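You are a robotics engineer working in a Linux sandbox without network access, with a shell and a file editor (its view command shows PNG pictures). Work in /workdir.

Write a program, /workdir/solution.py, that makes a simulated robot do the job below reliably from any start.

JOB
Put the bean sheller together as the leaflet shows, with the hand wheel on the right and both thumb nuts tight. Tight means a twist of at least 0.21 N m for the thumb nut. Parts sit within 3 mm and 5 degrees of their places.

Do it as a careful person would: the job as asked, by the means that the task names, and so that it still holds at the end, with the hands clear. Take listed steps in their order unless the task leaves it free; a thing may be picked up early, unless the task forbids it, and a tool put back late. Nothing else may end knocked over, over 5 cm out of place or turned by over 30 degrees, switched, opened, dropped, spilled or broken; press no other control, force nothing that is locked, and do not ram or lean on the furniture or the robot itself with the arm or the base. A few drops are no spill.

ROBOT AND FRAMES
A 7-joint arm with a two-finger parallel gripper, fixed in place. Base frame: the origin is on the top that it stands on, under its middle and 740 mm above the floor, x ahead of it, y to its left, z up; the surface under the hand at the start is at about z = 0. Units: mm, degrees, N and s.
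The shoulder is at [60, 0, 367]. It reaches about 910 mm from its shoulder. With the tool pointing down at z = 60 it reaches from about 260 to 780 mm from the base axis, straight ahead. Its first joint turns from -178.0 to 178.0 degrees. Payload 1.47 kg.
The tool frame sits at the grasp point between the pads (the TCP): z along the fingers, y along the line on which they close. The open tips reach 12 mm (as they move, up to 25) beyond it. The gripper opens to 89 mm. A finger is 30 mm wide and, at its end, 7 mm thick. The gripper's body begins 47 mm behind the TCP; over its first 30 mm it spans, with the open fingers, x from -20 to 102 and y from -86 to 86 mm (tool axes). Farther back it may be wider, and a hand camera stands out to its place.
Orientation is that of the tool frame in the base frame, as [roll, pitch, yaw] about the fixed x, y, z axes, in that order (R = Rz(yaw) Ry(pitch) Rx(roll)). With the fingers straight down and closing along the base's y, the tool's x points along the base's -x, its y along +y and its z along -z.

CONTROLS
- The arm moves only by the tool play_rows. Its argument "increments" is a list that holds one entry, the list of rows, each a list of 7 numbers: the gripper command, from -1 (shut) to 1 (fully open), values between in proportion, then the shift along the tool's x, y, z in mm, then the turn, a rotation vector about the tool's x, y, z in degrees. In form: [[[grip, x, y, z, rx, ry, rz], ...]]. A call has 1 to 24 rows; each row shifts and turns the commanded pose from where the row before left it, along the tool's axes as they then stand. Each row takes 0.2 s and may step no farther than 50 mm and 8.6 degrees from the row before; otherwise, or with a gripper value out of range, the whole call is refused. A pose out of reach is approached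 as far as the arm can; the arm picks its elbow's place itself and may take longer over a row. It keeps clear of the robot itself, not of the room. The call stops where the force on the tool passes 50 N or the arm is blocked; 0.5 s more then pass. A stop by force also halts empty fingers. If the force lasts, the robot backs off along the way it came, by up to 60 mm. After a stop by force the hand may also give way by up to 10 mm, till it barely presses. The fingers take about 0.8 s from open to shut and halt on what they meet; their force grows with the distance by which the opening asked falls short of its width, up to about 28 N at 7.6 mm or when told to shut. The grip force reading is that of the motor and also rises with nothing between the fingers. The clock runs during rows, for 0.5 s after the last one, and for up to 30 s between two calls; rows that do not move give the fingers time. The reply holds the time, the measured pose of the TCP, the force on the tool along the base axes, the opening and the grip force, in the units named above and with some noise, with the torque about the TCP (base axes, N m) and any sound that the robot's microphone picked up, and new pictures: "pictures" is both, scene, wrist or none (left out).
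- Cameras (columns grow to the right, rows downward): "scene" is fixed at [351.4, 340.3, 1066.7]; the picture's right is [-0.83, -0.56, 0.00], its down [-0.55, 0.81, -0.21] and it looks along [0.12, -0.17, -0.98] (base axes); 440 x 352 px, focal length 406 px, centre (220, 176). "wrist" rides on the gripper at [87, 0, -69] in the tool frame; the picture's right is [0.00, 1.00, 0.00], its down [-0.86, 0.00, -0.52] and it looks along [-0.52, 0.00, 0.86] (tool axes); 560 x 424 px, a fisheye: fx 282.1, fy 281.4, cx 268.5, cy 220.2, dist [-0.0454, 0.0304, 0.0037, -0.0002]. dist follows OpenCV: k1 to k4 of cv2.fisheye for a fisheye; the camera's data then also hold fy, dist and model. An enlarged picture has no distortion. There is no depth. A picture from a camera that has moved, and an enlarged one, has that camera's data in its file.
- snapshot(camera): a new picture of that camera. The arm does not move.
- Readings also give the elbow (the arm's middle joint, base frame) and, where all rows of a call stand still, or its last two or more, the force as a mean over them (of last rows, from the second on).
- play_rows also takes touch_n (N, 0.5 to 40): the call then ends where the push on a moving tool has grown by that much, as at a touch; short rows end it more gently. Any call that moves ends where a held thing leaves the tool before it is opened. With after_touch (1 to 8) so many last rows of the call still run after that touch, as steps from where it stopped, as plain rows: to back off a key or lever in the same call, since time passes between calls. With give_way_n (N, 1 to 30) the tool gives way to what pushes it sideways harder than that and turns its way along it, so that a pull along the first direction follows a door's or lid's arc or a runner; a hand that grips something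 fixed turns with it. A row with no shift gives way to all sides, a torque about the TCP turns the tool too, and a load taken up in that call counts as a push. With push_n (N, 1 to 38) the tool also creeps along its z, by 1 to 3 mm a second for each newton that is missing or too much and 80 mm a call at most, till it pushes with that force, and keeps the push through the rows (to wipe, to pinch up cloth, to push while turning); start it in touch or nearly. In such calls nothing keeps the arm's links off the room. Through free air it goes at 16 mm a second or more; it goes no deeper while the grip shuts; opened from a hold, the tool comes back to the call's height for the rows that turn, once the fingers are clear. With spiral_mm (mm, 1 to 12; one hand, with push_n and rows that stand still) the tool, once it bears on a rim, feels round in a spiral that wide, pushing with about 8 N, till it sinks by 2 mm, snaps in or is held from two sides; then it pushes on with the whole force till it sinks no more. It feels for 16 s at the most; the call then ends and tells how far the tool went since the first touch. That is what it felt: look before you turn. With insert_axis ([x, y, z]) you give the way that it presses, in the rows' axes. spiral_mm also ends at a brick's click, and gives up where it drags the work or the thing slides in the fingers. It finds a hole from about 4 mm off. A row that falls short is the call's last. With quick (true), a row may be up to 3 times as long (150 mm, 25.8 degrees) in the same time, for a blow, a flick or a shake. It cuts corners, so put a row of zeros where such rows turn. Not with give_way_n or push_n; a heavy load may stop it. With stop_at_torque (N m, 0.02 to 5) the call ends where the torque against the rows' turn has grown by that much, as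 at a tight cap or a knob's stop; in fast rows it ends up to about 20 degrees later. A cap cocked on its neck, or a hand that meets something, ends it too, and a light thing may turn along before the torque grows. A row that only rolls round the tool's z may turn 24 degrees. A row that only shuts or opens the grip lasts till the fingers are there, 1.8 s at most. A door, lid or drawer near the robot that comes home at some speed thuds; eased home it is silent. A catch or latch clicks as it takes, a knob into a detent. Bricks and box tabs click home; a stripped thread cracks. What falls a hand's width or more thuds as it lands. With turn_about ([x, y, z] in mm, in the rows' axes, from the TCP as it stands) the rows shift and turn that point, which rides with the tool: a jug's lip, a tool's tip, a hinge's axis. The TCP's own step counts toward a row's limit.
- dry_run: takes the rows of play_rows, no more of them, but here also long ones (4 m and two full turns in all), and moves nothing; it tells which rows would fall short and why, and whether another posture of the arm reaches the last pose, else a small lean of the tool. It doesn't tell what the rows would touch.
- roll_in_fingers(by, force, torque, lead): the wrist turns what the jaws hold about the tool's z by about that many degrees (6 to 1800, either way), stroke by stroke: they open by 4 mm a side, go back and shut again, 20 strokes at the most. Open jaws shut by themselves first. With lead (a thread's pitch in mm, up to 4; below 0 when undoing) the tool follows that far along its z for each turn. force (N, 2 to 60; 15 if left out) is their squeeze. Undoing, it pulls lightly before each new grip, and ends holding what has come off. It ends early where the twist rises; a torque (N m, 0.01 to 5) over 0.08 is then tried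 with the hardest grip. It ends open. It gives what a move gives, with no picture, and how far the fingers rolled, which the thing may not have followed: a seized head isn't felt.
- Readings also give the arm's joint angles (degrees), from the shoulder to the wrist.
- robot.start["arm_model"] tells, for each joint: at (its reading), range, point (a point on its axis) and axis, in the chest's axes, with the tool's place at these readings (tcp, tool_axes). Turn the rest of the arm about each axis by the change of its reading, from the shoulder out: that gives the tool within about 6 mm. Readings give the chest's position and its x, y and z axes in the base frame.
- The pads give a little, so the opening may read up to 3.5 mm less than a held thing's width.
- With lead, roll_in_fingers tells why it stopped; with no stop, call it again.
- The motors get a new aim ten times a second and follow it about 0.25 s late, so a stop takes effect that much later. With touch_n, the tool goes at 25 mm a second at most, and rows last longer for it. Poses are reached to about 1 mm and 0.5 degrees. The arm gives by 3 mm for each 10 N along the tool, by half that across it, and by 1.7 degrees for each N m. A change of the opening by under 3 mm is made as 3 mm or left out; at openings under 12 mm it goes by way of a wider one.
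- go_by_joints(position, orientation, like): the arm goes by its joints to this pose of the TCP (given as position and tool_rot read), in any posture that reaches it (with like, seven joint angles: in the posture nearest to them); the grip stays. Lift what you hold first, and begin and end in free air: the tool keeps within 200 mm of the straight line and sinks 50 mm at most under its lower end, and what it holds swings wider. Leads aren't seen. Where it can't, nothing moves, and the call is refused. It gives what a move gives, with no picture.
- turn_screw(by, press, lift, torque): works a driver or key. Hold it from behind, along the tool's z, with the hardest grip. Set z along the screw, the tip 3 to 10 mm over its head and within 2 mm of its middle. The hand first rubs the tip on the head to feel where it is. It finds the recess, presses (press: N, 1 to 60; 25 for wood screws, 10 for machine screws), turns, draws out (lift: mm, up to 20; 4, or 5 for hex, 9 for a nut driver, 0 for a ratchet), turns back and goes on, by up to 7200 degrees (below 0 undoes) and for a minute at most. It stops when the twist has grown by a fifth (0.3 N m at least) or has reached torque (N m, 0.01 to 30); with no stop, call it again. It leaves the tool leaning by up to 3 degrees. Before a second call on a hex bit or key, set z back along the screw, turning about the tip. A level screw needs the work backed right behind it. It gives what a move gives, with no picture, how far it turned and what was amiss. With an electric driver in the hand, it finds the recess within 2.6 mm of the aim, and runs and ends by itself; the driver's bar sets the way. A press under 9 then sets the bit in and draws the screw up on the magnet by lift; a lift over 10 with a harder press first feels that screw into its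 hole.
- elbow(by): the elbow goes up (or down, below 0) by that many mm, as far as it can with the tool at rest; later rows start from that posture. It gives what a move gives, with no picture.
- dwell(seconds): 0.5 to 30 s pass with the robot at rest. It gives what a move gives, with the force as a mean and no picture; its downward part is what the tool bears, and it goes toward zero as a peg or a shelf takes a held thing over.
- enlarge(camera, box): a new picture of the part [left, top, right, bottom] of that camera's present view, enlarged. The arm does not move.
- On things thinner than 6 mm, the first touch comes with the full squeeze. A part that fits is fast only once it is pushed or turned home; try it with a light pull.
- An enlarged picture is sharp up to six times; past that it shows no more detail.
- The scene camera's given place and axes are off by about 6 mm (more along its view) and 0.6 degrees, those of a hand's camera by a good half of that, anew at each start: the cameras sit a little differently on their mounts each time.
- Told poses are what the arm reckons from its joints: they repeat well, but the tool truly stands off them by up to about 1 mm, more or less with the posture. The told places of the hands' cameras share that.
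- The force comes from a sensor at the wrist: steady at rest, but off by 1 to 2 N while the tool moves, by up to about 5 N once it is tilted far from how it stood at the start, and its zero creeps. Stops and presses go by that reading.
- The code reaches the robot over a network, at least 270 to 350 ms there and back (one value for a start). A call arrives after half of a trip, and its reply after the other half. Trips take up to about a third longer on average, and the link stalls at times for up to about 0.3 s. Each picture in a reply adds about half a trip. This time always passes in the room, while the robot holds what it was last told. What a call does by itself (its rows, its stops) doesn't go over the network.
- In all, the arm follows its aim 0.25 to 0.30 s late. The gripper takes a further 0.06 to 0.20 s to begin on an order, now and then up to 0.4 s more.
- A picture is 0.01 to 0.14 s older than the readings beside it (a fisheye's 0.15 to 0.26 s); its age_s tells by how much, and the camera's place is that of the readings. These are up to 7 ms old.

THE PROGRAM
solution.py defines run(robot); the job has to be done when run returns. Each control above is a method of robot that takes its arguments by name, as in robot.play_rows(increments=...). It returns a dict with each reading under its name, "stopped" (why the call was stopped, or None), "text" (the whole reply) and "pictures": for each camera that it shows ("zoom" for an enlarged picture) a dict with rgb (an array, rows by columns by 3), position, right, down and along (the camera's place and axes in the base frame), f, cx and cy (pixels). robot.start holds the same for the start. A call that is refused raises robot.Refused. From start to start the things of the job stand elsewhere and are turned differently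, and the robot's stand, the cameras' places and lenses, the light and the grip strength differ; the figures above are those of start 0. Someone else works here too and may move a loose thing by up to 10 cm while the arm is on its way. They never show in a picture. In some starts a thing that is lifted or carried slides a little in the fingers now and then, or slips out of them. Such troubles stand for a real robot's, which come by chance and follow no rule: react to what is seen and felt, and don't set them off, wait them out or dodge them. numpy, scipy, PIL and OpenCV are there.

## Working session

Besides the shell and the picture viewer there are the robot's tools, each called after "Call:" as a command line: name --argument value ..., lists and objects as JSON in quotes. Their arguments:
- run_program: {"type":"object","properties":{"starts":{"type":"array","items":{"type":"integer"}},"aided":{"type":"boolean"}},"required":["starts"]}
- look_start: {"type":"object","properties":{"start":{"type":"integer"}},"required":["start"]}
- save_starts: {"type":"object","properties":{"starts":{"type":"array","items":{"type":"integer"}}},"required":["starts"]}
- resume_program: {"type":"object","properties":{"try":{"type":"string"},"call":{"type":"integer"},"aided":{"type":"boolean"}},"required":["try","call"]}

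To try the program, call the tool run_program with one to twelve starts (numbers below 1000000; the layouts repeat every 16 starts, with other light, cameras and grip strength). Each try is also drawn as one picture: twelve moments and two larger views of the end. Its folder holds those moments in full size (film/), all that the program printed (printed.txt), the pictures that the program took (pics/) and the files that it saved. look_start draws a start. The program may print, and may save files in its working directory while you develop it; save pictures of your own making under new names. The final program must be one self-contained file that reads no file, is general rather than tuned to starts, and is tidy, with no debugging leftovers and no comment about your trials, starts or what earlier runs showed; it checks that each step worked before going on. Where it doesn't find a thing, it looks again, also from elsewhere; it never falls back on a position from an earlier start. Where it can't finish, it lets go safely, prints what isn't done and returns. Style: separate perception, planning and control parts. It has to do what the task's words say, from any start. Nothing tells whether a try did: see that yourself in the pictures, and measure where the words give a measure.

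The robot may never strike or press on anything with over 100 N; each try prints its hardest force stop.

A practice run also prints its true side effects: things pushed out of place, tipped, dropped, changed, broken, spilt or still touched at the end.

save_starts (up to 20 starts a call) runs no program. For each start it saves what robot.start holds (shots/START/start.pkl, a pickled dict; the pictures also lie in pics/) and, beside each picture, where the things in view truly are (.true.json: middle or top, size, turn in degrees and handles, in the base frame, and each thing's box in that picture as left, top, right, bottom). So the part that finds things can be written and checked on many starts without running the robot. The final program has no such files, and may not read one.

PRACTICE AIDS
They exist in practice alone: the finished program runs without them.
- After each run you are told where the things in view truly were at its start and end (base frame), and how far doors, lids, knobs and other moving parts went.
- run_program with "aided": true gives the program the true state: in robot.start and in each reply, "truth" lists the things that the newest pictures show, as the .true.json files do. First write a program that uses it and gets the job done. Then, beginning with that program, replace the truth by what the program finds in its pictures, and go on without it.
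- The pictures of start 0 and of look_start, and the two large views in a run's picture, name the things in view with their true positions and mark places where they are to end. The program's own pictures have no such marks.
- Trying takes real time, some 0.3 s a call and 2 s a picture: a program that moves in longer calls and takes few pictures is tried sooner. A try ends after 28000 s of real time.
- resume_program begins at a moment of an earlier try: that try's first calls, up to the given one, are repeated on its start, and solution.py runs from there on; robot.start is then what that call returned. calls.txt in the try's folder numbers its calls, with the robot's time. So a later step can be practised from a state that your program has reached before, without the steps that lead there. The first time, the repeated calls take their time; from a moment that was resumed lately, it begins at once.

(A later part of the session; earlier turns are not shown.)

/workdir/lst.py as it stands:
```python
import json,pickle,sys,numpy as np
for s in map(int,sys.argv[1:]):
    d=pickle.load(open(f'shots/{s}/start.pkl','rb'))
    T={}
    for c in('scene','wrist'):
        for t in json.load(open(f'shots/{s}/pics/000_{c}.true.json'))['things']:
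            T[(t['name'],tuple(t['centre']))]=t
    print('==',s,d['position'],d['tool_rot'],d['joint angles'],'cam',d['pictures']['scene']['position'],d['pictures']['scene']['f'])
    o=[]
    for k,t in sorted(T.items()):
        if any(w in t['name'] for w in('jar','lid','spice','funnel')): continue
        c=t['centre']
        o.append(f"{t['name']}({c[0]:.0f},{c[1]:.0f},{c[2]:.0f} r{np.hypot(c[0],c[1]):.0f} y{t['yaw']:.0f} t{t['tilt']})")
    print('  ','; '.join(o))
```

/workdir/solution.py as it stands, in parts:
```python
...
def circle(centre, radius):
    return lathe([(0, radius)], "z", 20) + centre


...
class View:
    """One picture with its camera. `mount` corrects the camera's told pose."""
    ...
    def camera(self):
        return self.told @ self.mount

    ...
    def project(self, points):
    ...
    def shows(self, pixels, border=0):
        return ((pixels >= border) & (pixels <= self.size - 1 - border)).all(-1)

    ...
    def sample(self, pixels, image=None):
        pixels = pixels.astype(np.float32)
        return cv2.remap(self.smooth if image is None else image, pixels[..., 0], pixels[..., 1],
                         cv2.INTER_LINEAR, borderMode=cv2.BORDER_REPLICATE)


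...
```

```bash
cd /workdir && ls && wc -l src/*.py dev/*.py && cat runs/011_start99/calls.txt | cut -c1-220
```

```text
dev
dimfit.py
k0.py
lst.py
mont.py
o0.py
o1.py
o2.py
pics
runs
shots
solution.py
src
start0
t1.py
v
  146 src/00_head.py
   92 src/10_shapes.py
  187 src/20_vision.py
   77 src/40_kin.py
   85 dev/base.py
   33 dev/ctl0.py
   35 dev/e1.py
   30 dev/e2.py
   21 dev/e3.py
   23 dev/e4.py
   31 dev/e5.py
   41 dev/models0.py
  801 total
1 1.2 s play_rows
2 3.6 s go_by_joints
3 4.0 s snapshot
4 4.6 s enlarge
5 5.1 s enlarge
6 5.7 s enlarge
7 7.4 s go_by_joints
8 7.8 s snapshot
9 8.4 s enlarge
10 9.0 s enlarge
11 11.4 s go_by_joints
12 11.8 s snapshot
13 12.3 s enlarge
14 12.9 s enlarge
15 14.6 s go_by_joints
16 15.0 s snapshot
17 15.6 s enlarge
18 16.1 s enlarge
19 18.6 s go_by_joints
20 19.0 s snapshot
21 19.5 s enlarge
22 20.1 s enlarge
23 22.2 s play_rows
24 22.6 s enlarge
25 23.2 s enlarge
26 25.1 s play_rows
27 25.6 s enlarge
28 26.1 s enlarge
29 28.2 s play_rows
30 29.8 s go_by_joints
31 30.1 s snapshot
32 30.7 s enlarge
33 31.3 s enlarge
34 33.8 s go_by_joints
35 34.2 s snapshot
36 36.0 s go_by_joints
37 36.4 s snapshot
38 42.8 s go_by_joints
39 43.2 s snapshot
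40 43.8 s enlarge
41 46.9 s go_by_joints
42 47.3 s snapshot
43 47.8 s enlarge
44 50.9 s go_by_joints
45 51.3 s snapshot
46 51.8 s enlarge
47 54.8 s go_by_joints
48 55.2 s snapshot
49 55.7 s enlarge
```

```bash
cd /workdir && cat src/00_head.py src/10_shapes.py
```

```text
"""Assemble the bean sheller.

The file has five parts: geometry, the parts' shapes, perception, planning and
control; the job itself comes last. Units are mm, degrees and N, and a pose is
a 4 x 4 matrix in the base frame unless a name says otherwise.
"""
import itertools
from dataclasses import dataclass, field

import cv2
import numpy as np
from scipy.spatial import ConvexHull
from scipy.spatial.transform import Rotation


# --------------------------------------------------------------------------
# Geometry
# --------------------------------------------------------------------------

X, Y, Z = np.eye(3)


def pose(position=(0, 0, 0), rotation=None):
    matrix = np.eye(4)
    matrix[:3, 3] = position
    if rotation is not None:
        matrix[:3, :3] = rotation
    return matrix


def shift(x=0.0, y=0.0, z=0.0):
    return pose((x, y, z))


def turn(axis, degrees):
    """The pose that turns about a unit axis through the origin."""
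    return pose(rotation=cv2.Rodrigues(np.radians(degrees) * np.asarray(axis, float))[0])


def twist(vector):
    """The pose for a small shift (mm) and rotation vector (radians)."""
    return pose(vector[:3], cv2.Rodrigues(np.array(vector[3:], float))[0])


def inverse(matrix):
    return pose(-matrix[:3, :3].T @ matrix[:3, 3], matrix[:3, :3].T)


def carry(matrix, points):
    return np.asarray(points, float) @ matrix[:3, :3].T + matrix[:3, 3]


def unit(vectors):
    return vectors / np.maximum(np.linalg.norm(vectors, axis=-1, keepdims=True), 1e-9)


def rotation_vector(matrix):
    return Rotation.from_matrix(matrix[:3, :3]).as_rotvec()


def angle_between(a, b):
    return float(np.degrees(np.arccos(np.clip(unit(a) @ unit(b), -1, 1))))


def heading(vector):
    return float(np.degrees(np.arctan2(vector[1], vector[0])))


def wrap(degrees):
    return (degrees + 180) % 360 - 180


def blend(start, end, share):
    """The pose that lies the given share of the way from start to end."""
    swing = rotation_vector(inverse(start) @ end) * share
    return pose(start[:3, 3] + (end[:3, 3] - start[:3, 3]) * share,
                start[:3, :3] @ cv2.Rodrigues(swing)[0])


def box(x, y, z):
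    return np.array(list(itertools.product(x, y, z)), float)


def prism(x, outline):
    """An outline in the y-z plane drawn out along x."""
    return np.array([(a, b, c) for a in x for b, c in outline], float)


def lathe(profile, axis, sides=32):
    """A round body about the x or z axis from (place along the axis, radius) pairs."""
    angles = np.arange(sides) * 2 * np.pi / sides
    points = np.array([(radius * np.cos(a), radius * np.sin(a), along)
                       for along, radius in profile for a in angles])
    return points[:, [2, 0, 1]] if axis == "x" else points


def circle(centre, radius):
    return lathe([(0, radius)], "z", 20) + centre


class Shape:
    """A union of convex pieces, each of one colour, with lines drawn on it."""

    def __init__(self, pieces, marks=()):
        self.pieces = [corners for _, corners in pieces]
        self.colours = [colour for colour, _ in pieces]
        self.corners = np.vstack(self.pieces + list(marks))
        self.low, self.high = self.corners.min(0), self.corners.max(0)
        self.middle = (self.low + self.high) / 2
        self.radius = float(np.linalg.norm(self.corners - self.middle, axis=1).max())
        planes, self.first_plane, edges, normals, base = [], [], [], [], 0
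        for corners in self.pieces:
            hull = ConvexHull(corners)
            self.first_plane.append(len(planes))
            _, distinct = np.unique(hull.equations.round(4) + 0.0, axis=0, return_index=True)
            planes.extend(hull.equations[distinct])
            for face, neighbours in enumerate(hull.neighbors):
                for corner, other in enumerate(neighbours):
                    sides = hull.equations[[face, other], :3]
                    if face < other and sides[0] @ sides[1] < 0.9999:
                        edges.append(base + np.delete(hull.simplices[face], corner))
                        normals.append(sides)
            base += len(corners)
        self.drawn = np.arange(len(edges) + sum(map(len, marks))) >= len(edges)
        for loop in marks:
            edges.extend(base + np.array([i, (i + 1) % len(loop)]) for i in range(len(loop)))
            normals.extend([(Z, Z)] * len(loop))
            base += len(loop)
        self.planes, self.edges, self.edge_normals = map(np.array, (planes, edges, normals))
        self.sharp = np.einsum("ij,ij->i", *self.edge_normals.transpose(1, 0, 2)) < 0.8

    def cast(self, origin, rays):
        """How far along each ray the shape is met (inf for a miss), and the normal there."""
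        slope = rays @ self.planes[:, :3].T
        height = self.planes[:, :3] @ origin + self.planes[:, 3]
        reach = -height / np.where(np.abs(slope) < 1e-12, 1e-12, slope)
        entries = np.where(slope < 0, reach, -np.inf)
        enter = np.maximum.reduceat(entries, self.first_plane, axis=1)
        leave = np.minimum.reduceat(np.where(slope < 0, np.inf, reach), self.first_plane, axis=1)
        depth = np.where((enter < leave) & (enter > 0), enter, np.inf).min(1)
        return depth, self.planes[np.abs(entries - np.nan_to_num(depth, posinf=0)[:, None]).argmin(1), :3]

    def distance(self, points):
        """A lower bound of each point's distance from the shape; below 0 inside."""
        heights = points @ self.planes[:, :3].T + self.planes[:, 3]
        return np.maximum.reduceat(heights, self.first_plane, axis=1).min(1)


# --------------------------------------------------------------------------
# The shapes of the parts and of the robot
# --------------------------------------------------------------------------

# In the frame's own axes x runs along the rollers to the hand wheel, y to the back.
BASE_TOP, SLOT_FLOOR, POST_TOP, STUD_TOP = 12.0, 42.5, 100.5, 125.0
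POST_X, SLOT_Y, STUD_Y, SOCKET_Y = 60.25, 10.0, 29.5, -30.0
BEARING_HEIGHT, SHAFT_HEIGHT = 28.0, 19.0
GUARD_TOP, GUARD_HOLE_Y = 14.0, 17.0


def frame_shape():
    pieces = [("green", np.vstack([box((-95, 95), (-60, 60), (0, BASE_TOP - 1)),
                                   box((-94.3, 94.3), (-59.3, 59.3), (BASE_TOP,))]))]
    for side in (-1, 1):
        x = (side * POST_X - 5, side * POST_X + 5)
        pieces.append(("green", box(x, (SLOT_Y - 25.2, SLOT_Y + 25.2), (BASE_TOP, SLOT_FLOOR))))
        for way in (-1, 1):
            post = [(12.5, SLOT_FLOOR), (25.2, SLOT_FLOOR), (25.2, POST_TOP), (14.5, POST_TOP), (12.5, POST_TOP - 3)]
            pieces.append(("green", prism(x, [(SLOT_Y + way * y, z) for y, z in post])))
        stud = lathe([(POST_TOP, 3), (STUD_TOP - 1, 3), (STUD_TOP, 2)], "z", 12)
        pieces.append(("steel", stud + (side * POST_X, STUD_Y, 0)))
        pieces.append(("green", box((side * 29, side * 34), (SOCKET_Y - 17, SOCKET_Y + 17), (BASE_TOP, 26))))
        pieces.append(("green", box((-29, 29), (SOCKET_Y + side * 12, SOCKET_Y + side * 17), (BASE_TOP, 26))))
    label = np.array([(-90, -52, BASE_TOP), (-43.5, -52, BASE_TOP), (-43.5, -36.3, BASE_TOP), (-90, -36.3, BASE_TOP)])
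    return Shape(pieces, [label])


def bearing_shape():
    pieces = []
    for x, wide, foot in (((-9.55, -5.6), 17.1, 12.4), ((5.6, 9.55), 17.1, 12.4), ((-5.6, 5.6), 12.1, 11.2)):
        pieces.append(("brass", prism(x, [(-foot, 0), (foot, 0), (wide, 14), (-wide, 14)])))
        for way in (-1, 1):
            ear = [(5.5, 14), (wide, 14), (wide, BEARING_HEIGHT), (7, BEARING_HEIGHT), (5.5, BEARING_HEIGHT - 2)]
            pieces.append(("brass", prism(x, [(way * y, z) for y, z in ear])))
    return Shape(pieces)


def roller_shape(colour, wheel):
    pieces = [("steel", lathe([(-72, 5), (74 if wheel else 72, 5)], "x", 12)),
              (colour, lathe([(-50, 11.6), (-48, 13.55), (48, 13.55), (50, 11.6)], "x", 24))]
    if wheel:
        pieces.append(("black", lathe([(74, 29.5), (76.4, 31.9), (85.6, 31.9), (88, 29.5)], "x")))
    return Shape(pieces)


def chute_shape():
    pieces = [box((-28, 28), (-11.1, 11.1), (0, 13.6)), box((-19.7, 19.7), (-6.1, 6.1), (13.6, 58)),
              box((-30.1, 30.1), (-22.1, 22.1), (58, 61))]
    pieces += [box((side * 26.2, side * 30.1), (-22.1, 22.1), (61, 73)) for side in (-1, 1)]
    return Shape([("grey", piece) for piece in pieces])


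def guard_shape():
    pieces = [box((-72, 72), (-27.5, 27.5), (7, GUARD_TOP)), box((-27.9, 27.9), (-9.6, 4.3), (GUARD_TOP, 36))]
    pieces += [box((side * 50.3, side * 70), (-26, 26), (0, 7)) for side in (-1, 1)]
    holes = [circle((side * POST_X, GUARD_HOLE_Y, GUARD_TOP), 3.7) for side in (-1, 1)]
    return Shape([("green", piece) for piece in pieces], holes)


def nut_shape():
    return Shape([("black", lathe([(5.8, 13.95), (18, 13.95)], "z")), ("black", lathe([(0, 8), (5.8, 8)], "z", 20))],
                 [circle((0, 0, 18), 3.4)])


def tip_reach(opening):
    """How far the finger tips stand beyond the TCP; the linkage swings them forward as they close."""
    return float(np.sqrt(54.7 ** 2 - (opening / 2 - 7.5) ** 2) - 29.2)


def finger_pieces(opening):
    half, tip = opening / 2, tip_reach(opening)
    link = [(half + 6, tip - 42), (half + 16, tip - 38), (half + 36, tip - 58), (min(half + 52, 87), tip - 70),
            (min(half + 52, 87), tip - 82), (50, -92), (12, -47)]
    pieces = []
    for side in (-1, 1):
        pieces += [box((-15.5, 15.5), (side * half, side * (half + 7)), (tip - 42, tip)),
                   box((-8.5, 8.5), (side * (half + 7), side * (half + 13.5)), (tip - 45, tip - 9)),
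                   prism((-15, 15), [(side * y, z) for y, z in link])]
    return pieces


HAND_BODY = np.vstack([box((-22, 22), (-51, 51), (-47,)), box((-37, 37), (-51, 51), (-130, -150))])
HAND_FITTINGS = [box((-59, -30), (-19, 19), (-122, -82)), box((72, 114), (-20, 20), (-106, -62)),
                 np.vstack([box((30,), (-8, 8), (-136, -112)), box((80,), (-8, 8), (-106, -84))]),
                 lathe([(-290, 48), (-150, 48)], "z", 12)]
STAND = Shape([("black", box((-143, 143), (-140, 218), (66, 102))),
               ("grey", lathe([(0, 125), (66, 125)], "z", 16)),
               ("grey", lathe([(102, 68), (430, 68)], "z", 16) + (60, 0, 0)),
               ("black", lathe([(102, 45), (1100, 45)], "z", 8) + (-100, 165, 0))])
```

```bash
cd /workdir && cat src/20_vision.py src/40_kin.py dev/ctl0.py dev/e5.py
```

```text
# --------------------------------------------------------------------------
# Perception: pictures and edge fitting
# --------------------------------------------------------------------------

class View:
    """One picture with its camera. `mount` corrects the camera's told pose."""

    def __init__(self, picture, mount=None, hidden_by=()):
        self.rgb = picture["rgb"]
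        axes = np.array([picture["right"], picture["down"], picture["along"]], float).T
        self.told = pose(picture["position"], Rotation.from_matrix(axes).as_matrix())
        self.mount = np.eye(4) if mount is None else mount
        self.focal = np.array([picture["f"], picture.get("fy", picture["f"])], float)
        self.centre = np.array([picture["cx"], picture["cy"]], float) - 0.5
        self.fisheye = picture["dist"] if picture.get("model") == "fisheye" else None
        self.size = np.array(self.rgb.shape[1::-1])
        self.hidden_by = list(hidden_by)
        self.smooth = cv2.GaussianBlur(self.rgb.astype(np.float32), (0, 0), 0.9)

    @property
    def camera(self):
        return self.told @ self.mount

    def _bend(self, angle):
        return angle * (1 + sum(k * angle ** (2 * i + 2) for i, k in enumerate(self.fisheye)))

    def project(self, points):
        local = carry(inverse(self.camera), points)
        if self.fisheye is None:
            flat = local[..., :2] / np.maximum(local[..., 2:], 1e-3)
        else:
            off_axis = np.maximum(np.linalg.norm(local[..., :2], axis=-1, keepdims=True), 1e-9)
            flat = local[..., :2] / off_axis * self._bend(np.arctan2(off_axis, local[..., 2:]))
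        return flat * self.focal + self.centre

    def rays(self, pixels):
        flat = (np.asarray(pixels, float) - self.centre) / self.focal
        if self.fisheye is None:
            local = unit(np.concatenate([flat, np.ones_like(flat[..., :1])], -1))
        else:
            angles = np.linspace(0, 1.6, 400)
            angle = np.interp(np.linalg.norm(flat, axis=-1, keepdims=True), self._bend(angles), angles)
            local = np.concatenate([unit(flat) * np.sin(angle), np.cos(angle)], -1)
        return local @ self.camera[:3, :3].T

    def on_level(self, pixels, height):
        """Where the pixels' rays meet the level plane at that height."""
        eye, rays = self.camera[:3, 3], self.rays(pixels)
        return eye + rays * ((height - eye[2]) / np.minimum(rays[..., 2:], -1e-3))

    def shows(self, pixels, border=0):
        return ((pixels >= border) & (pixels <= self.size - 1 - border)).all(-1)

    def pixels_per_mm(self, point):
        return self.focal[0] / np.linalg.norm(point - self.camera[:3, 3])

    def sample(self, pixels, image=None):
        pixels = pixels.astype(np.float32)
        return cv2.remap(self.smooth if image is None else image, pixels[..., 0], pixels[..., 1],
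                         cv2.INTER_LINEAR, borderMode=cv2.BORDER_REPLICATE)


def depth_along(bodies, eye, rays):
    """The nearest hit of each ray on any of the (shape, pose) pairs."""
    depth = np.full(len(rays), np.inf)
    for shape, place in bodies:
        towards = carry(place, shape.middle) - eye
        near = np.linalg.norm(np.cross(rays, towards), axis=1) < shape.radius
        if near.any():
            hits, _ = shape.cast(carry(inverse(place), eye), rays[near] @ place[:3, :3])
            depth[near] = np.minimum(depth[near], hits)
    return depth


@dataclass
class Outline:
    """Points on the edges that a shape should show in a view, in the shape's frame."""
    points: np.ndarray
    tangents: np.ndarray
    contour: np.ndarray
    edge: np.ndarray
    share: np.ndarray


def outline(shape, place, view, others=(), spacing=7.0):
    eye = carry(inverse(place), view.camera[:3, 3])
    start, end = shape.corners[shape.edges[:, 0]], shape.corners[shape.edges[:, 1]]
    facing = np.einsum("ijk,ik->ij", shape.edge_normals, eye - start) > 0
    wanted = (facing[:, 0] != facing[:, 1]) | (facing.all(1) & (shape.sharp | shape.drawn))
    lengths = np.linalg.norm(np.cross(end - start, unit(start - eye)), axis=1) * wanted
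    scale = view.pixels_per_mm(carry(place, shape.middle))
    ends = np.cumsum(lengths)
    marks = np.arange(0.37, ends[-1], max(spacing / scale, ends[-1] / 1500))
    edge = np.searchsorted(ends, marks)
    share = 1 - (ends[edge] - marks) / lengths[edge]
    points = start[edge] + (end - start)[edge] * share[:, None]
    tangents = unit(end - start)[edge]
    keep = view.shows(view.project(carry(place, points)), 4)
    points, tangents, edge, share = points[keep], tangents[keep], edge[keep], share[keep]

    distance = np.linalg.norm(points - eye, axis=1)
    across = unit(np.cross(tangents, points - eye)) * 0.08
    left, left_normal = shape.cast(eye, unit(points + across - eye))
    right, right_normal = shape.cast(eye, unit(points - across - eye))
    with np.errstate(invalid="ignore"):
        step = np.abs(left - right) > 2.0
    crease = np.einsum("ij,ij->i", left_normal, right_normal) < 0.8
    keep = (np.maximum(left, right) > distance - 0.4) & (step | crease | shape.drawn[edge])
    covered = depth_along(list(others) + view.hidden_by, view.camera[:3, 3],
                          unit(points - eye) @ place[:3, :3].T)
    keep &= covered > distance - 0.5
    contour = np.isinf(np.maximum(left, right))
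    return Outline(points[keep], tangents[keep], contour[keep], edge[keep], share[keep])


class EdgeMatch:
    """The picture's edges that lie near an outline, searched across each of its points."""
    KEPT = 3
    LEAST_CONTRAST = 0.011

    def __init__(self, view, lines, place, reach):
        self.view, self.lines = view, lines
        points = carry(place, lines.points)
        self.origin = view.project(points)
        along = unit(view.project(points + 0.1 * lines.tangents @ place[:3, :3].T) - self.origin)
        self.normal = along[:, ::-1] * (1, -1)
        steps = np.arange(-np.ceil(reach) - 2, np.ceil(reach) + 2.1)
        grid = self.origin[:, None] + self.normal[:, None] * steps[:, None]
        profile = sum(view.sample(grid + along[:, None] * slide) for slide in (-3, -1.5, 0, 1.5, 3)) / 5
        slope = np.linalg.norm(profile[:, 2:] - profile[:, :-2], axis=2) / 2
        level = np.linalg.norm(profile[:, 1:-1], axis=2)[:, 1:-1] + 60
        before, here, after = slope[:, :-2], slope[:, 1:-1], slope[:, 2:]
        contrast = np.where((here >= before) & (here > after), here / level, 0)
        offsets = steps[2:-2] + 0.5 * (before - after) / np.minimum(before - 2 * here + after, -1e-6)
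        best = np.argsort(-contrast, axis=1)[:, :self.KEPT]
        self.offsets = np.take_along_axis(offsets, best, 1)
        contrast = np.take_along_axis(contrast, best, 1)
        self.strength = np.where(contrast > self.LEAST_CONTRAST,
                                 np.minimum(contrast / 0.04, 1) * np.sqrt(contrast / (contrast[:, :1] + 1e-9)), 0)

    def residuals(self, place, spread):
        """Each point's miss in pixels and its weight; spread is the miss still expected."""
        moved = np.einsum("ij,ij->i", self.view.project(carry(place, self.lines.points)) - self.origin,
                          self.normal)
        misses = self.offsets - moved[:, None]
        weights = self.strength * np.exp(-0.5 * (misses / spread) ** 2)
        pick = weights.argmax(1)[:, None]
        return np.take_along_axis(misses, pick, 1)[:, 0], np.take_along_axis(weights, pick, 1)[:, 0]

    def gradient(self, place):
        """How each point's pixel moves across its edge per mm that it shifts in the base frame."""
        points = carry(place, self.lines.points)
        here = self.view.project(points)
        return np.stack([np.einsum("ij,ij->i", self.view.project(points + 0.01 * axis) - here, self.normal)
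                         for axis in np.eye(3)], 1) / 0.01


class EdgeField:
    """How well each place of a picture suits an edge of each direction, within `slack` pixels."""
    DIRECTIONS = 8

    def __init__(self, view, slack):
        self.view = view
        self.shrink = min(1.0, 1.5 / slack)
        small = cv2.resize(view.smooth, None, fx=self.shrink, fy=self.shrink, interpolation=cv2.INTER_AREA)
        level = np.linalg.norm(small, axis=2) + 60
        along_x, along_y = (cv2.Sobel(small, -1, *order) / 8 for order in ((1, 0), (0, 1)))
        whole = (along_x ** 2 + along_y ** 2).sum(2) + 1e-6
        maps = []
        for angle in np.arange(self.DIRECTIONS) * np.pi / self.DIRECTIONS:
            power = ((np.cos(angle) * along_x + np.sin(angle) * along_y) ** 2).sum(2)
            contrast = np.sqrt(power) / level
            suits = (contrast ** 2 / (contrast ** 2 + 0.025 ** 2) * (power / whole) ** 3).astype(np.float32)
            maps.append(cv2.GaussianBlur(suits, (0, 0), 0.6 * slack * self.shrink))
        self.maps = np.array(maps)

    def scores(self, lines, places):
        """The mean suit of an outline at each of several poses that differ little."""
        points = np.einsum("pij,nj->pni", places[:, :3, :3], lines.points) + places[:, None, :3, 3]
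        pixels = self.view.project(points)
        middle = len(places) // 2
        along = self.view.project(points[middle] + 0.1 * lines.tangents @ places[middle, :3, :3].T) - pixels[middle]
        direction = np.round(np.arctan2(along[:, 0], -along[:, 1]) / np.pi * self.DIRECTIONS).astype(int)
        cells = np.clip(((pixels + 0.5) * self.shrink).astype(int), 0, np.array(self.maps.shape[:0:-1]) - 1)
        return self.maps[direction % self.DIRECTIONS, cells[..., 1], cells[..., 0]].mean(1)


# --------------------------------------------------------------------------
# Planning: the arm's kinematics
# --------------------------------------------------------------------------

SHOULDER = np.array([60.0, 0, 367])
JOINT_POINTS = SHOULDER + np.array([(0, 0, 0), (0, 0, 0), (0, 0, 293), (52.5, 0, 293), (-25, 0, 635.5),
                                    (-25, 0, 635.5), (-101, 0, 732.5)])
JOINT_AXES = np.array([Z, Y, Z, Y, Z, Y, Z])
JOINT_LOW = np.array([-165, -110, -165, 4, -168, -88, -166])
JOINT_HIGH = np.array([165, 112, 165, 179, 168, 168, 166])
TOOL_AT_ZERO = pose(SHOULDER + (-101, 0, 882.3), np.diag([-1.0, -1, 1]))
POINTING_DOWN = pose(rotation=np.diag([-1.0, 1, -1]))
CAMERA_ON_TOOL = pose((87, 0, -68.5), unit(np.array([Y, (-0.855, 0, -0.5185), (-0.5185, 0, 0.855)])).T)


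def forward(joints):
    """The tool's pose and the joints' places for seven joint angles."""
    moved, places = np.eye(4), []
    for point, axis, angle in zip(JOINT_POINTS, JOINT_AXES, joints):
        places.append(carry(moved, point))
        moved = moved @ pose(point) @ turn(axis, angle) @ pose(-point)
    return moved @ TOOL_AT_ZERO, np.array(places)


def postures(tool):
    """Joint angles that reach a pose, one set for each of many angles of the last joint."""
    tool_x, tool_y, along = tool[:3, :3].T
    on_axis = tool[:3, 3] - 246.8 * along
    outward = on_axis - SHOULDER
    in_plane = np.arctan2(-(outward @ tool_y), outward @ tool_x)
    last = np.tile(in_plane + np.radians(np.arange(-180, 180, 1.5)), 2)
    branch = np.repeat([1, -1], len(last) // 2)[:, None]
    offset = np.cos(last)[:, None] * tool_x - np.sin(last)[:, None] * tool_y
    sixth_axis = np.cross(offset, along)
    to_wrist = outward - 76 * offset
    span = np.linalg.norm(to_wrist, axis=1)
    upper, lower = np.hypot(293, 52.5), np.hypot(342.5, 77.5)
    with np.errstate(invalid="ignore"):
        fourth = (np.arccos((span ** 2 - upper ** 2 - lower ** 2) / (2 * upper * lower))
                  + np.arctan2(52.5, 293) + np.arctan2(77.5, 342.5))
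        cos4, sin4 = np.cos(fourth)[:, None], np.sin(fourth)[:, None]
        across, ahead = 52.5 * cos4 - 293 * sin4 - 77.5, 52.5 * sin4 + 293 * cos4 + 342.5
        flat = to_wrist - sixth_axis * np.einsum("ij,ij->i", to_wrist, sixth_axis)[:, None]
        share = ahead / np.linalg.norm(flat, axis=1, keepdims=True)
        fifth_axis = unit(flat) * share + np.cross(sixth_axis, unit(flat)) * branch * np.sqrt(1 - share ** 2)
    forearm_x = (to_wrist - fifth_axis * ahead) / across
    fourth_axis = np.cross(fifth_axis, forearm_x)
    third_axis = fifth_axis * cos4 - forearm_x * sin4

    def swing(start, end, axis):
        return np.arctan2((np.cross(start, end) * axis).sum(-1), (start * end).sum(-1))

    lean = np.where((np.cross(Z, third_axis) * fourth_axis).sum(1) >= 0, 1, -1)
    second_axis = unit(np.cross(Z, third_axis)) * lean[:, None]
    joints = wrap(np.degrees(np.stack([
        swing(Y, second_axis, Z), swing(Z, third_axis, second_axis), swing(second_axis, fourth_axis, third_axis),
        fourth, swing(fourth_axis, sixth_axis, fifth_axis), swing(fifth_axis, along, sixth_axis), last], 1)))
    return joints[((joints >= JOINT_LOW) & (joints <= JOINT_HIGH)).all(1)]


def awkwardness(joints):
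    """How far postures are from the plain one: elbow up, wrist unturned, joints off their limits."""
    joints = np.atleast_2d(joints)
    room = np.minimum(joints - JOINT_LOW, JOINT_HIGH - joints)
    return ((joints[:, 2] / 25) ** 2 + np.minimum((joints[:, 4] / 45) ** 2, 5)
            + (np.maximum(1 - room / 12, 0) ** 2).sum(1) + 0.3 * (joints[:, 6] / 150) ** 2)


def posture(tool, near=None):
    """The best joint angles for a pose, or those nearest to given ones; None if out of reach."""
    options = postures(tool)
    if not len(options):
        return None
    cost = awkwardness(options) if near is None else ((options - near) ** 2).sum(1)
    return options[cost.argmin()]
import pickle
np.set_printoptions(suppress=True,precision=2,linewidth=150)
class Arm:
    def __init__(self, robot):
        self.robot, self.grip = robot, 1.0
        self._note(robot.start); self.shots=[]
    def _note(self, reply):
        self.tool = pose(reply["position"], Rotation.from_euler("xyz", reply["tool_rot"], degrees=True).as_matrix())
        self.joints = np.array(reply["joint angles"], float)
        self.opening = reply["grip_width"]; self.reply=reply
        return reply
    def rows(self, target, step=45.0, start=None):
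        start=self.tool if start is None else start
        swing = np.degrees(rotation_vector(inverse(start) @ target))
        way = target[:3, 3] - start[:3, 3]
        count = max(1, int(np.ceil(max(np.linalg.norm(way) / step, np.linalg.norm(swing) / 8))))
        return [[self.grip, *map(float, way / count @ blend(start, target, i / count)[:3, :3]), *map(float, swing / count)] for i in range(count)]
    def play(self, rows, **o): return self._note(self.robot.play_rows(increments=[rows], **o))
    def line(self, target, step=45.0, **o): return self.play(self.rows(target, step), **o)
    def swing(self, joints):
        t=forward(joints)[0]
        return self._note(self.robot.go_by_joints(position=t[:3,3].tolist(), orientation=Rotation.from_matrix(t[:3,:3]).as_euler("xyz",degrees=True).tolist(), like=list(map(float,joints))))
    def set(self,w):
        self.grip=float(np.clip(w/44.4-1,-1,1)); return self.play([[self.grip,0,0,0,0,0,0]])
    def keep(self,p,name,**k):
        self.shots.append(dict(p,name=name,tool=self.tool.copy(),opening=self.opening,**k)); return View(p)
    def snap(self,name):
        r=self.robot.snapshot(camera='wrist'); return self.keep(r['pictures']['wrist'],name,truth=r.get('truth')),r.get('truth')
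    def zoom(self,v,P,size,name,**k):
        u=v.project(np.array(P,float)); h=max(size*v.pixels_per_mm(P)/2,30)
        b=[int(max(0,u[0]-h)),int(max(0,u[1]-h)),int(min(560,u[0]+h)),int(min(424,u[1]+h))]
        return self.keep(self.robot.enlarge(camera='wrist',box=b)['pictures']['zoom'],name,box=b,**k)
    def save(self): pickle.dump(self.shots,open('shots.pkl','wb'))
def run(robot):
    a=Arm(robot)
    a.line(shift(0,0,400-a.tool[2,3])@a.tool)
    n={};F=None
    azs=[-98,-74,-50,-26,-2,22,46,70]
    if a.tool[1,3]>0: azs=azs[::-1]
    for az in azs:
        T=shift(60,0,0)@turn(Z,az)@shift(400,0,400)@turn(Z,90)@POINTING_DOWN
        a.swing(posture(T))
        v,tr=a.snap('survey')
        for t in tr or []:
            if 'jar' in t['name'] or 'spice' in t['name']: continue
            k=(t['name'],tuple(np.round(np.array(t['centre'])/30)));u=v.project(np.array(t['centre']))
            if t['name']=='sheller frame': F=np.array(t['centre'])
            if 40<u[0]<520 and 25<u[1]<235 and k not in n:
                n[k]=1; a.zoom(v,np.array(t['centre']),max(np.linalg.norm(t['size'])*1.25,80),'zoom',thing=t)
        if az==-2:
            for w in (88.8,30):
                a.set(w);h=w/2
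                for s in(-1,1): a.zoom(v,carry(a.tool,(0,s*(h+4),tip_reach(w)-15)),70,'pad')
            a.set(88.8)
    az=heading(F-SHOULDER)
    for j7,z in((-135,300),(-45,380),(45,300),(135,380)):
        R=turn(Z,az+180-j7)@POINTING_DOWN
        T=pose(F*[1,1,0]+[0,0,z]+R[:3,0]*(0 if z==300 else 20))@R
        q=posture(T)
        if q is None: continue
        try: a.swing(q)
        except robot.Refused as e: print(e); continue
        v,tr=a.snap('over');a.zoom(v,F,250,'cal')
    a.save()
```

```bash
cd /workdir && ls runs/011_start99 && cat runs/011_start99/printed.txt | cut -c1-400 | tail -20; python3 - <<'E'
import pickle,numpy as np
np.set_printoptions(suppress=True,precision=1,linewidth=150)
s=pickle.load(open('runs/011_start99/shots.pkl','rb'))
for p in s:
    if p['name'] in('survey','over'): print(p['name'],p['tool'][:3,3],p['tool'][:3,0],p['tool'][:3,2])
E
python3 lst.py 3
```

```text
calls.txt
film
film.png
pics
printed.txt
shots.pkl
solution.py
survey [   5.5 -396.4  399.6] [-1.   0.1  0. ] [-0. -0. -1.]
survey [ 171.8 -384.   399.8] [-1.  -0.3  0. ] [-0. -0. -1.]
survey [ 315.9 -306.9  400.4] [-0.8 -0.6 -0. ] [ 0.  0. -1.]
survey [ 419.1 -175.7  400. ] [-0.4 -0.9  0. ] [-0. -0. -1.]
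survey [459.5 -15.  399.8] [-0. -1. -0.] [ 0.  0. -1.]
survey [430.4 150.9 399.6] [ 0.4 -0.9  0. ] [ 0. -0. -1.]
survey [339.3 287.2 400. ] [ 0.7 -0.7  0. ] [ 0. -0. -1.]
survey [213.1 368.2 400.1] [ 0.9 -0.4  0. ] [ 0. -0. -1.]
over [ 289.2 -175.2  299.9] [-0.1  1.   0. ] [-0. -0. -1.]
over [ 308.8 -172.9  379.8] [1.  0.1 0. ] [ 0. -0. -1.]
over [ 289.6 -175.2  299.5] [ 0.1 -1.   0. ] [-0. -0. -1.]
over [ 269.6 -177.7  380. ] [-1.  -0.1  0. ] [ 0. -0. -1.]
== 3 [529.3, 0.2, 341.7] [-180.0, 0.0, -180.0] [-82.9, 34.7, 98.2, 113.1, -35.6, 75.6, -152.9] cam [-170.  -619.2  736.9] 404.3
   drive roller(183,-394,36 r434 y-94 t7); feed chute(263,148,37 r302 y51 t0); finger guard(530,258,18 r589 y53 t0); pressure roller(255,-391,36 r467 y-94 t6); roller bearing(401,79,14 r409 y-133 t0); roller bearing(412,235,14 r474 y-138 t0); roller bearing(424,163,14 r454 y-177 t0); roller bearing(548,129,14 r563 y-4 t0); sheller frame(289,-175,63 r338 y-96 t0); sheller leaflet(576,-150,133 r595 y-90 t0); thumb nut(413,-275,9 r496 y-123 t0); thumb nut(459,-442,9 r637 y2 t0)
```

View /workdir/runs/011_start99/film.png

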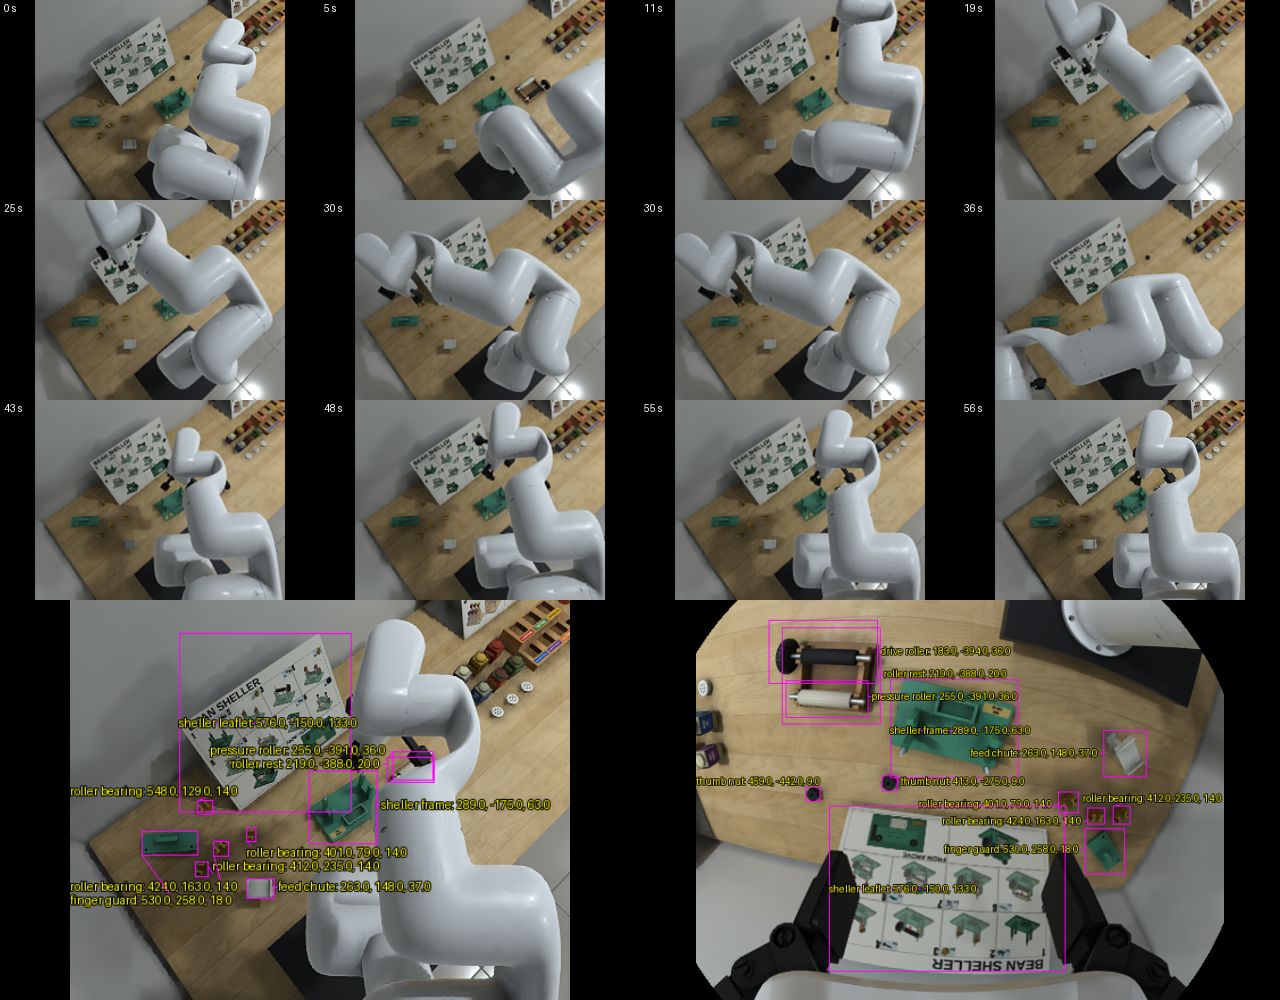

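```bash
cd /workdir && cat mont.py; ls runs/011_start99/pics | head -50; python3 - <<'E'
import pickle,numpy as np,cv2
ims=[]
for st in (99,):
    s=pickle.load(open(f'runs/011_start{st}/shots.pkl','rb'))
    ims+= [p['rgb'] for p in s if p['name']=='survey'][4:]
cv2.imwrite('v/a.png',np.vstack([np.hstack(ims[:2]),np.hstack(ims[2:])])[...,::-1])
E
```

```text
import pickle,sys,glob,numpy as np
from PIL import Image,ImageDraw
def mont(ims,cols,out,size=None,labels=None):
    if size: ims=[i.resize((size,int(size*i.size[1]/i.size[0])),Image.LANCZOS) for i in ims]
    w=max(i.size[0] for i in ims);h=max(i.size[1] for i in ims)
    W=Image.new('RGB',(w*cols,h*((len(ims)+cols-1)//cols)))
    for k,i in enumerate(ims):
        W.paste(i,((k%cols)*w,(k//cols)*h))
        if labels: ImageDraw.Draw(W).text(((k%cols)*w+3,(k//cols)*h+3),str(labels[k]),fill=(255,255,0))
    W.save(out)
if __name__=='__main__':
    S=pickle.load(open(glob.glob(f'runs/{sys.argv[1]}*/shots.pkl')[0],'rb'))
    idx=eval(sys.argv[2]); cols=int(sys.argv[3]); size=int(sys.argv[4]) if len(sys.argv)>4 else None
    idx=[i for i in idx if i<len(S)]
    mont([Image.fromarray(S[i]['rgb']) for i in idx],cols,sys.argv[5] if len(sys.argv)>5 else 'v/a.png',size,[f"{i} {S[i].get('name')}" for i in idx])
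000_scene.json
000_scene.png
000_wrist.json
000_wrist.png
003_wrist.json
003_wrist.png
004_zoom.json
004_zoom.png
005_zoom.json
005_zoom.png
007_zoom.json
007_zoom.png
009_wrist.json
009_wrist.png
010_zoom.json
010_zoom.png
011_zoom.json
011_zoom.png
014_wrist.json
014_wrist.png
015_zoom.json
015_zoom.png
016_zoom.json
016_zoom.png
018_wrist.json
018_wrist.png
019_zoom.json
019_zoom.png
020_zoom.json
020_zoom.png
023_wrist.json
023_wrist.png
024_zoom.json
024_zoom.png
025_zoom.json
025_zoom.png
027_zoom.json
027_zoom.png
028_zoom.json
028_zoom.png
031_zoom.json
031_zoom.png
032_zoom.json
032_zoom.png
035_wrist.json
035_wrist.png
037_zoom.json
037_zoom.png
038_zoom.json
038_zoom.png
```

View /workdir/v/a.png

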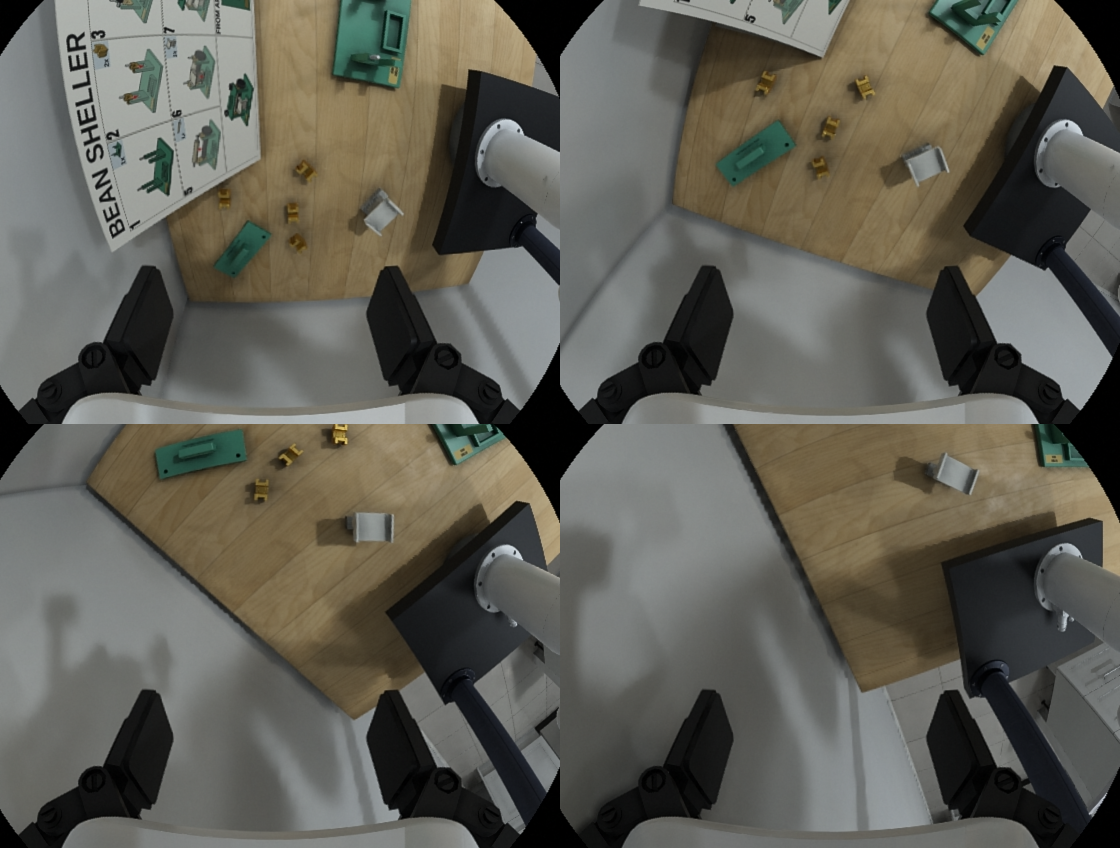

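```bash
cd /workdir && cat > build.py <<'E'
import sys,glob
files=sorted(glob.glob('src/*.py'))
extra=sys.argv[1:]
open('solution.py','w').write(''.join(open(f).read() for f in files+extra))
E
cat > lib.py <<'E'
import glob,pickle,sys,time
for _f in sorted(glob.glob('/workdir/src/*.py')): exec(compile(open(_f).read(),_f,'exec'))
np.set_printoptions(suppress=True,precision=2,linewidth=170)
def load(pat): return pickle.load(open(glob.glob(f'/workdir/runs/{pat}/shots.pkl')[0],'rb'))
def save(name,rgb): cv2.imwrite(f'/workdir/v/{name}.png',np.ascontiguousarray(np.clip(rgb,0,255).astype(np.uint8)[...,::-1]))
def grid(ims,cols):
    h=max(i.shape[0] for i in ims);w=max(i.shape[1] for i in ims)
    W=np.zeros((h*((len(ims)+cols-1)//cols),w*cols,3),np.uint8)
    for k,i in enumerate(ims): W[k//cols*h:k//cols*h+i.shape[0],k%cols*w:k%cols*w+i.shape[1]]=np.clip(i,0,255)
    return W
E
cat > o3.py <<'E'
exec(open('lib.py').read())
def ortho(S,res=4):
    xs=np.arange(1100,-400,-res);ys=np.arange(900,-1000,-res)
    P=np.stack(list(np.meshgrid(xs,ys,indexing='ij'))+[np.zeros((len(xs),len(ys)))],-1).astype(float)
    best=np.full(P.shape[:2],1e9);img=np.zeros(P.shape,np.float32)
    for p in S:
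        if p['name']!='survey':continue
        v=View(p);u=v.project(P);c=v.sample(u,p['rgb'].astype(np.float32))
        ok=v.shows(u,2)&(u[...,1]<255)&(np.linalg.norm(u-v.centre,axis=-1)<285)
        d=np.where(ok,np.linalg.norm(P-v.camera[:3,3],axis=-1),1e9)
        m=d<best;img[m]=c[m];best[m]=d[m]
    img=img.astype(np.uint8)
    for r in (400,800): cv2.circle(img,(900//res,(1100-60)//res),r//res,(255,0,0),1)
    return img
if __name__=='__main__':
    save('a',grid([ortho(load(f'{sys.argv[1]}_start{s}')) for s in eval(sys.argv[2])],3))
E
python3 o3.py 011 "range(96,104)"
```

```text
(no output)
```

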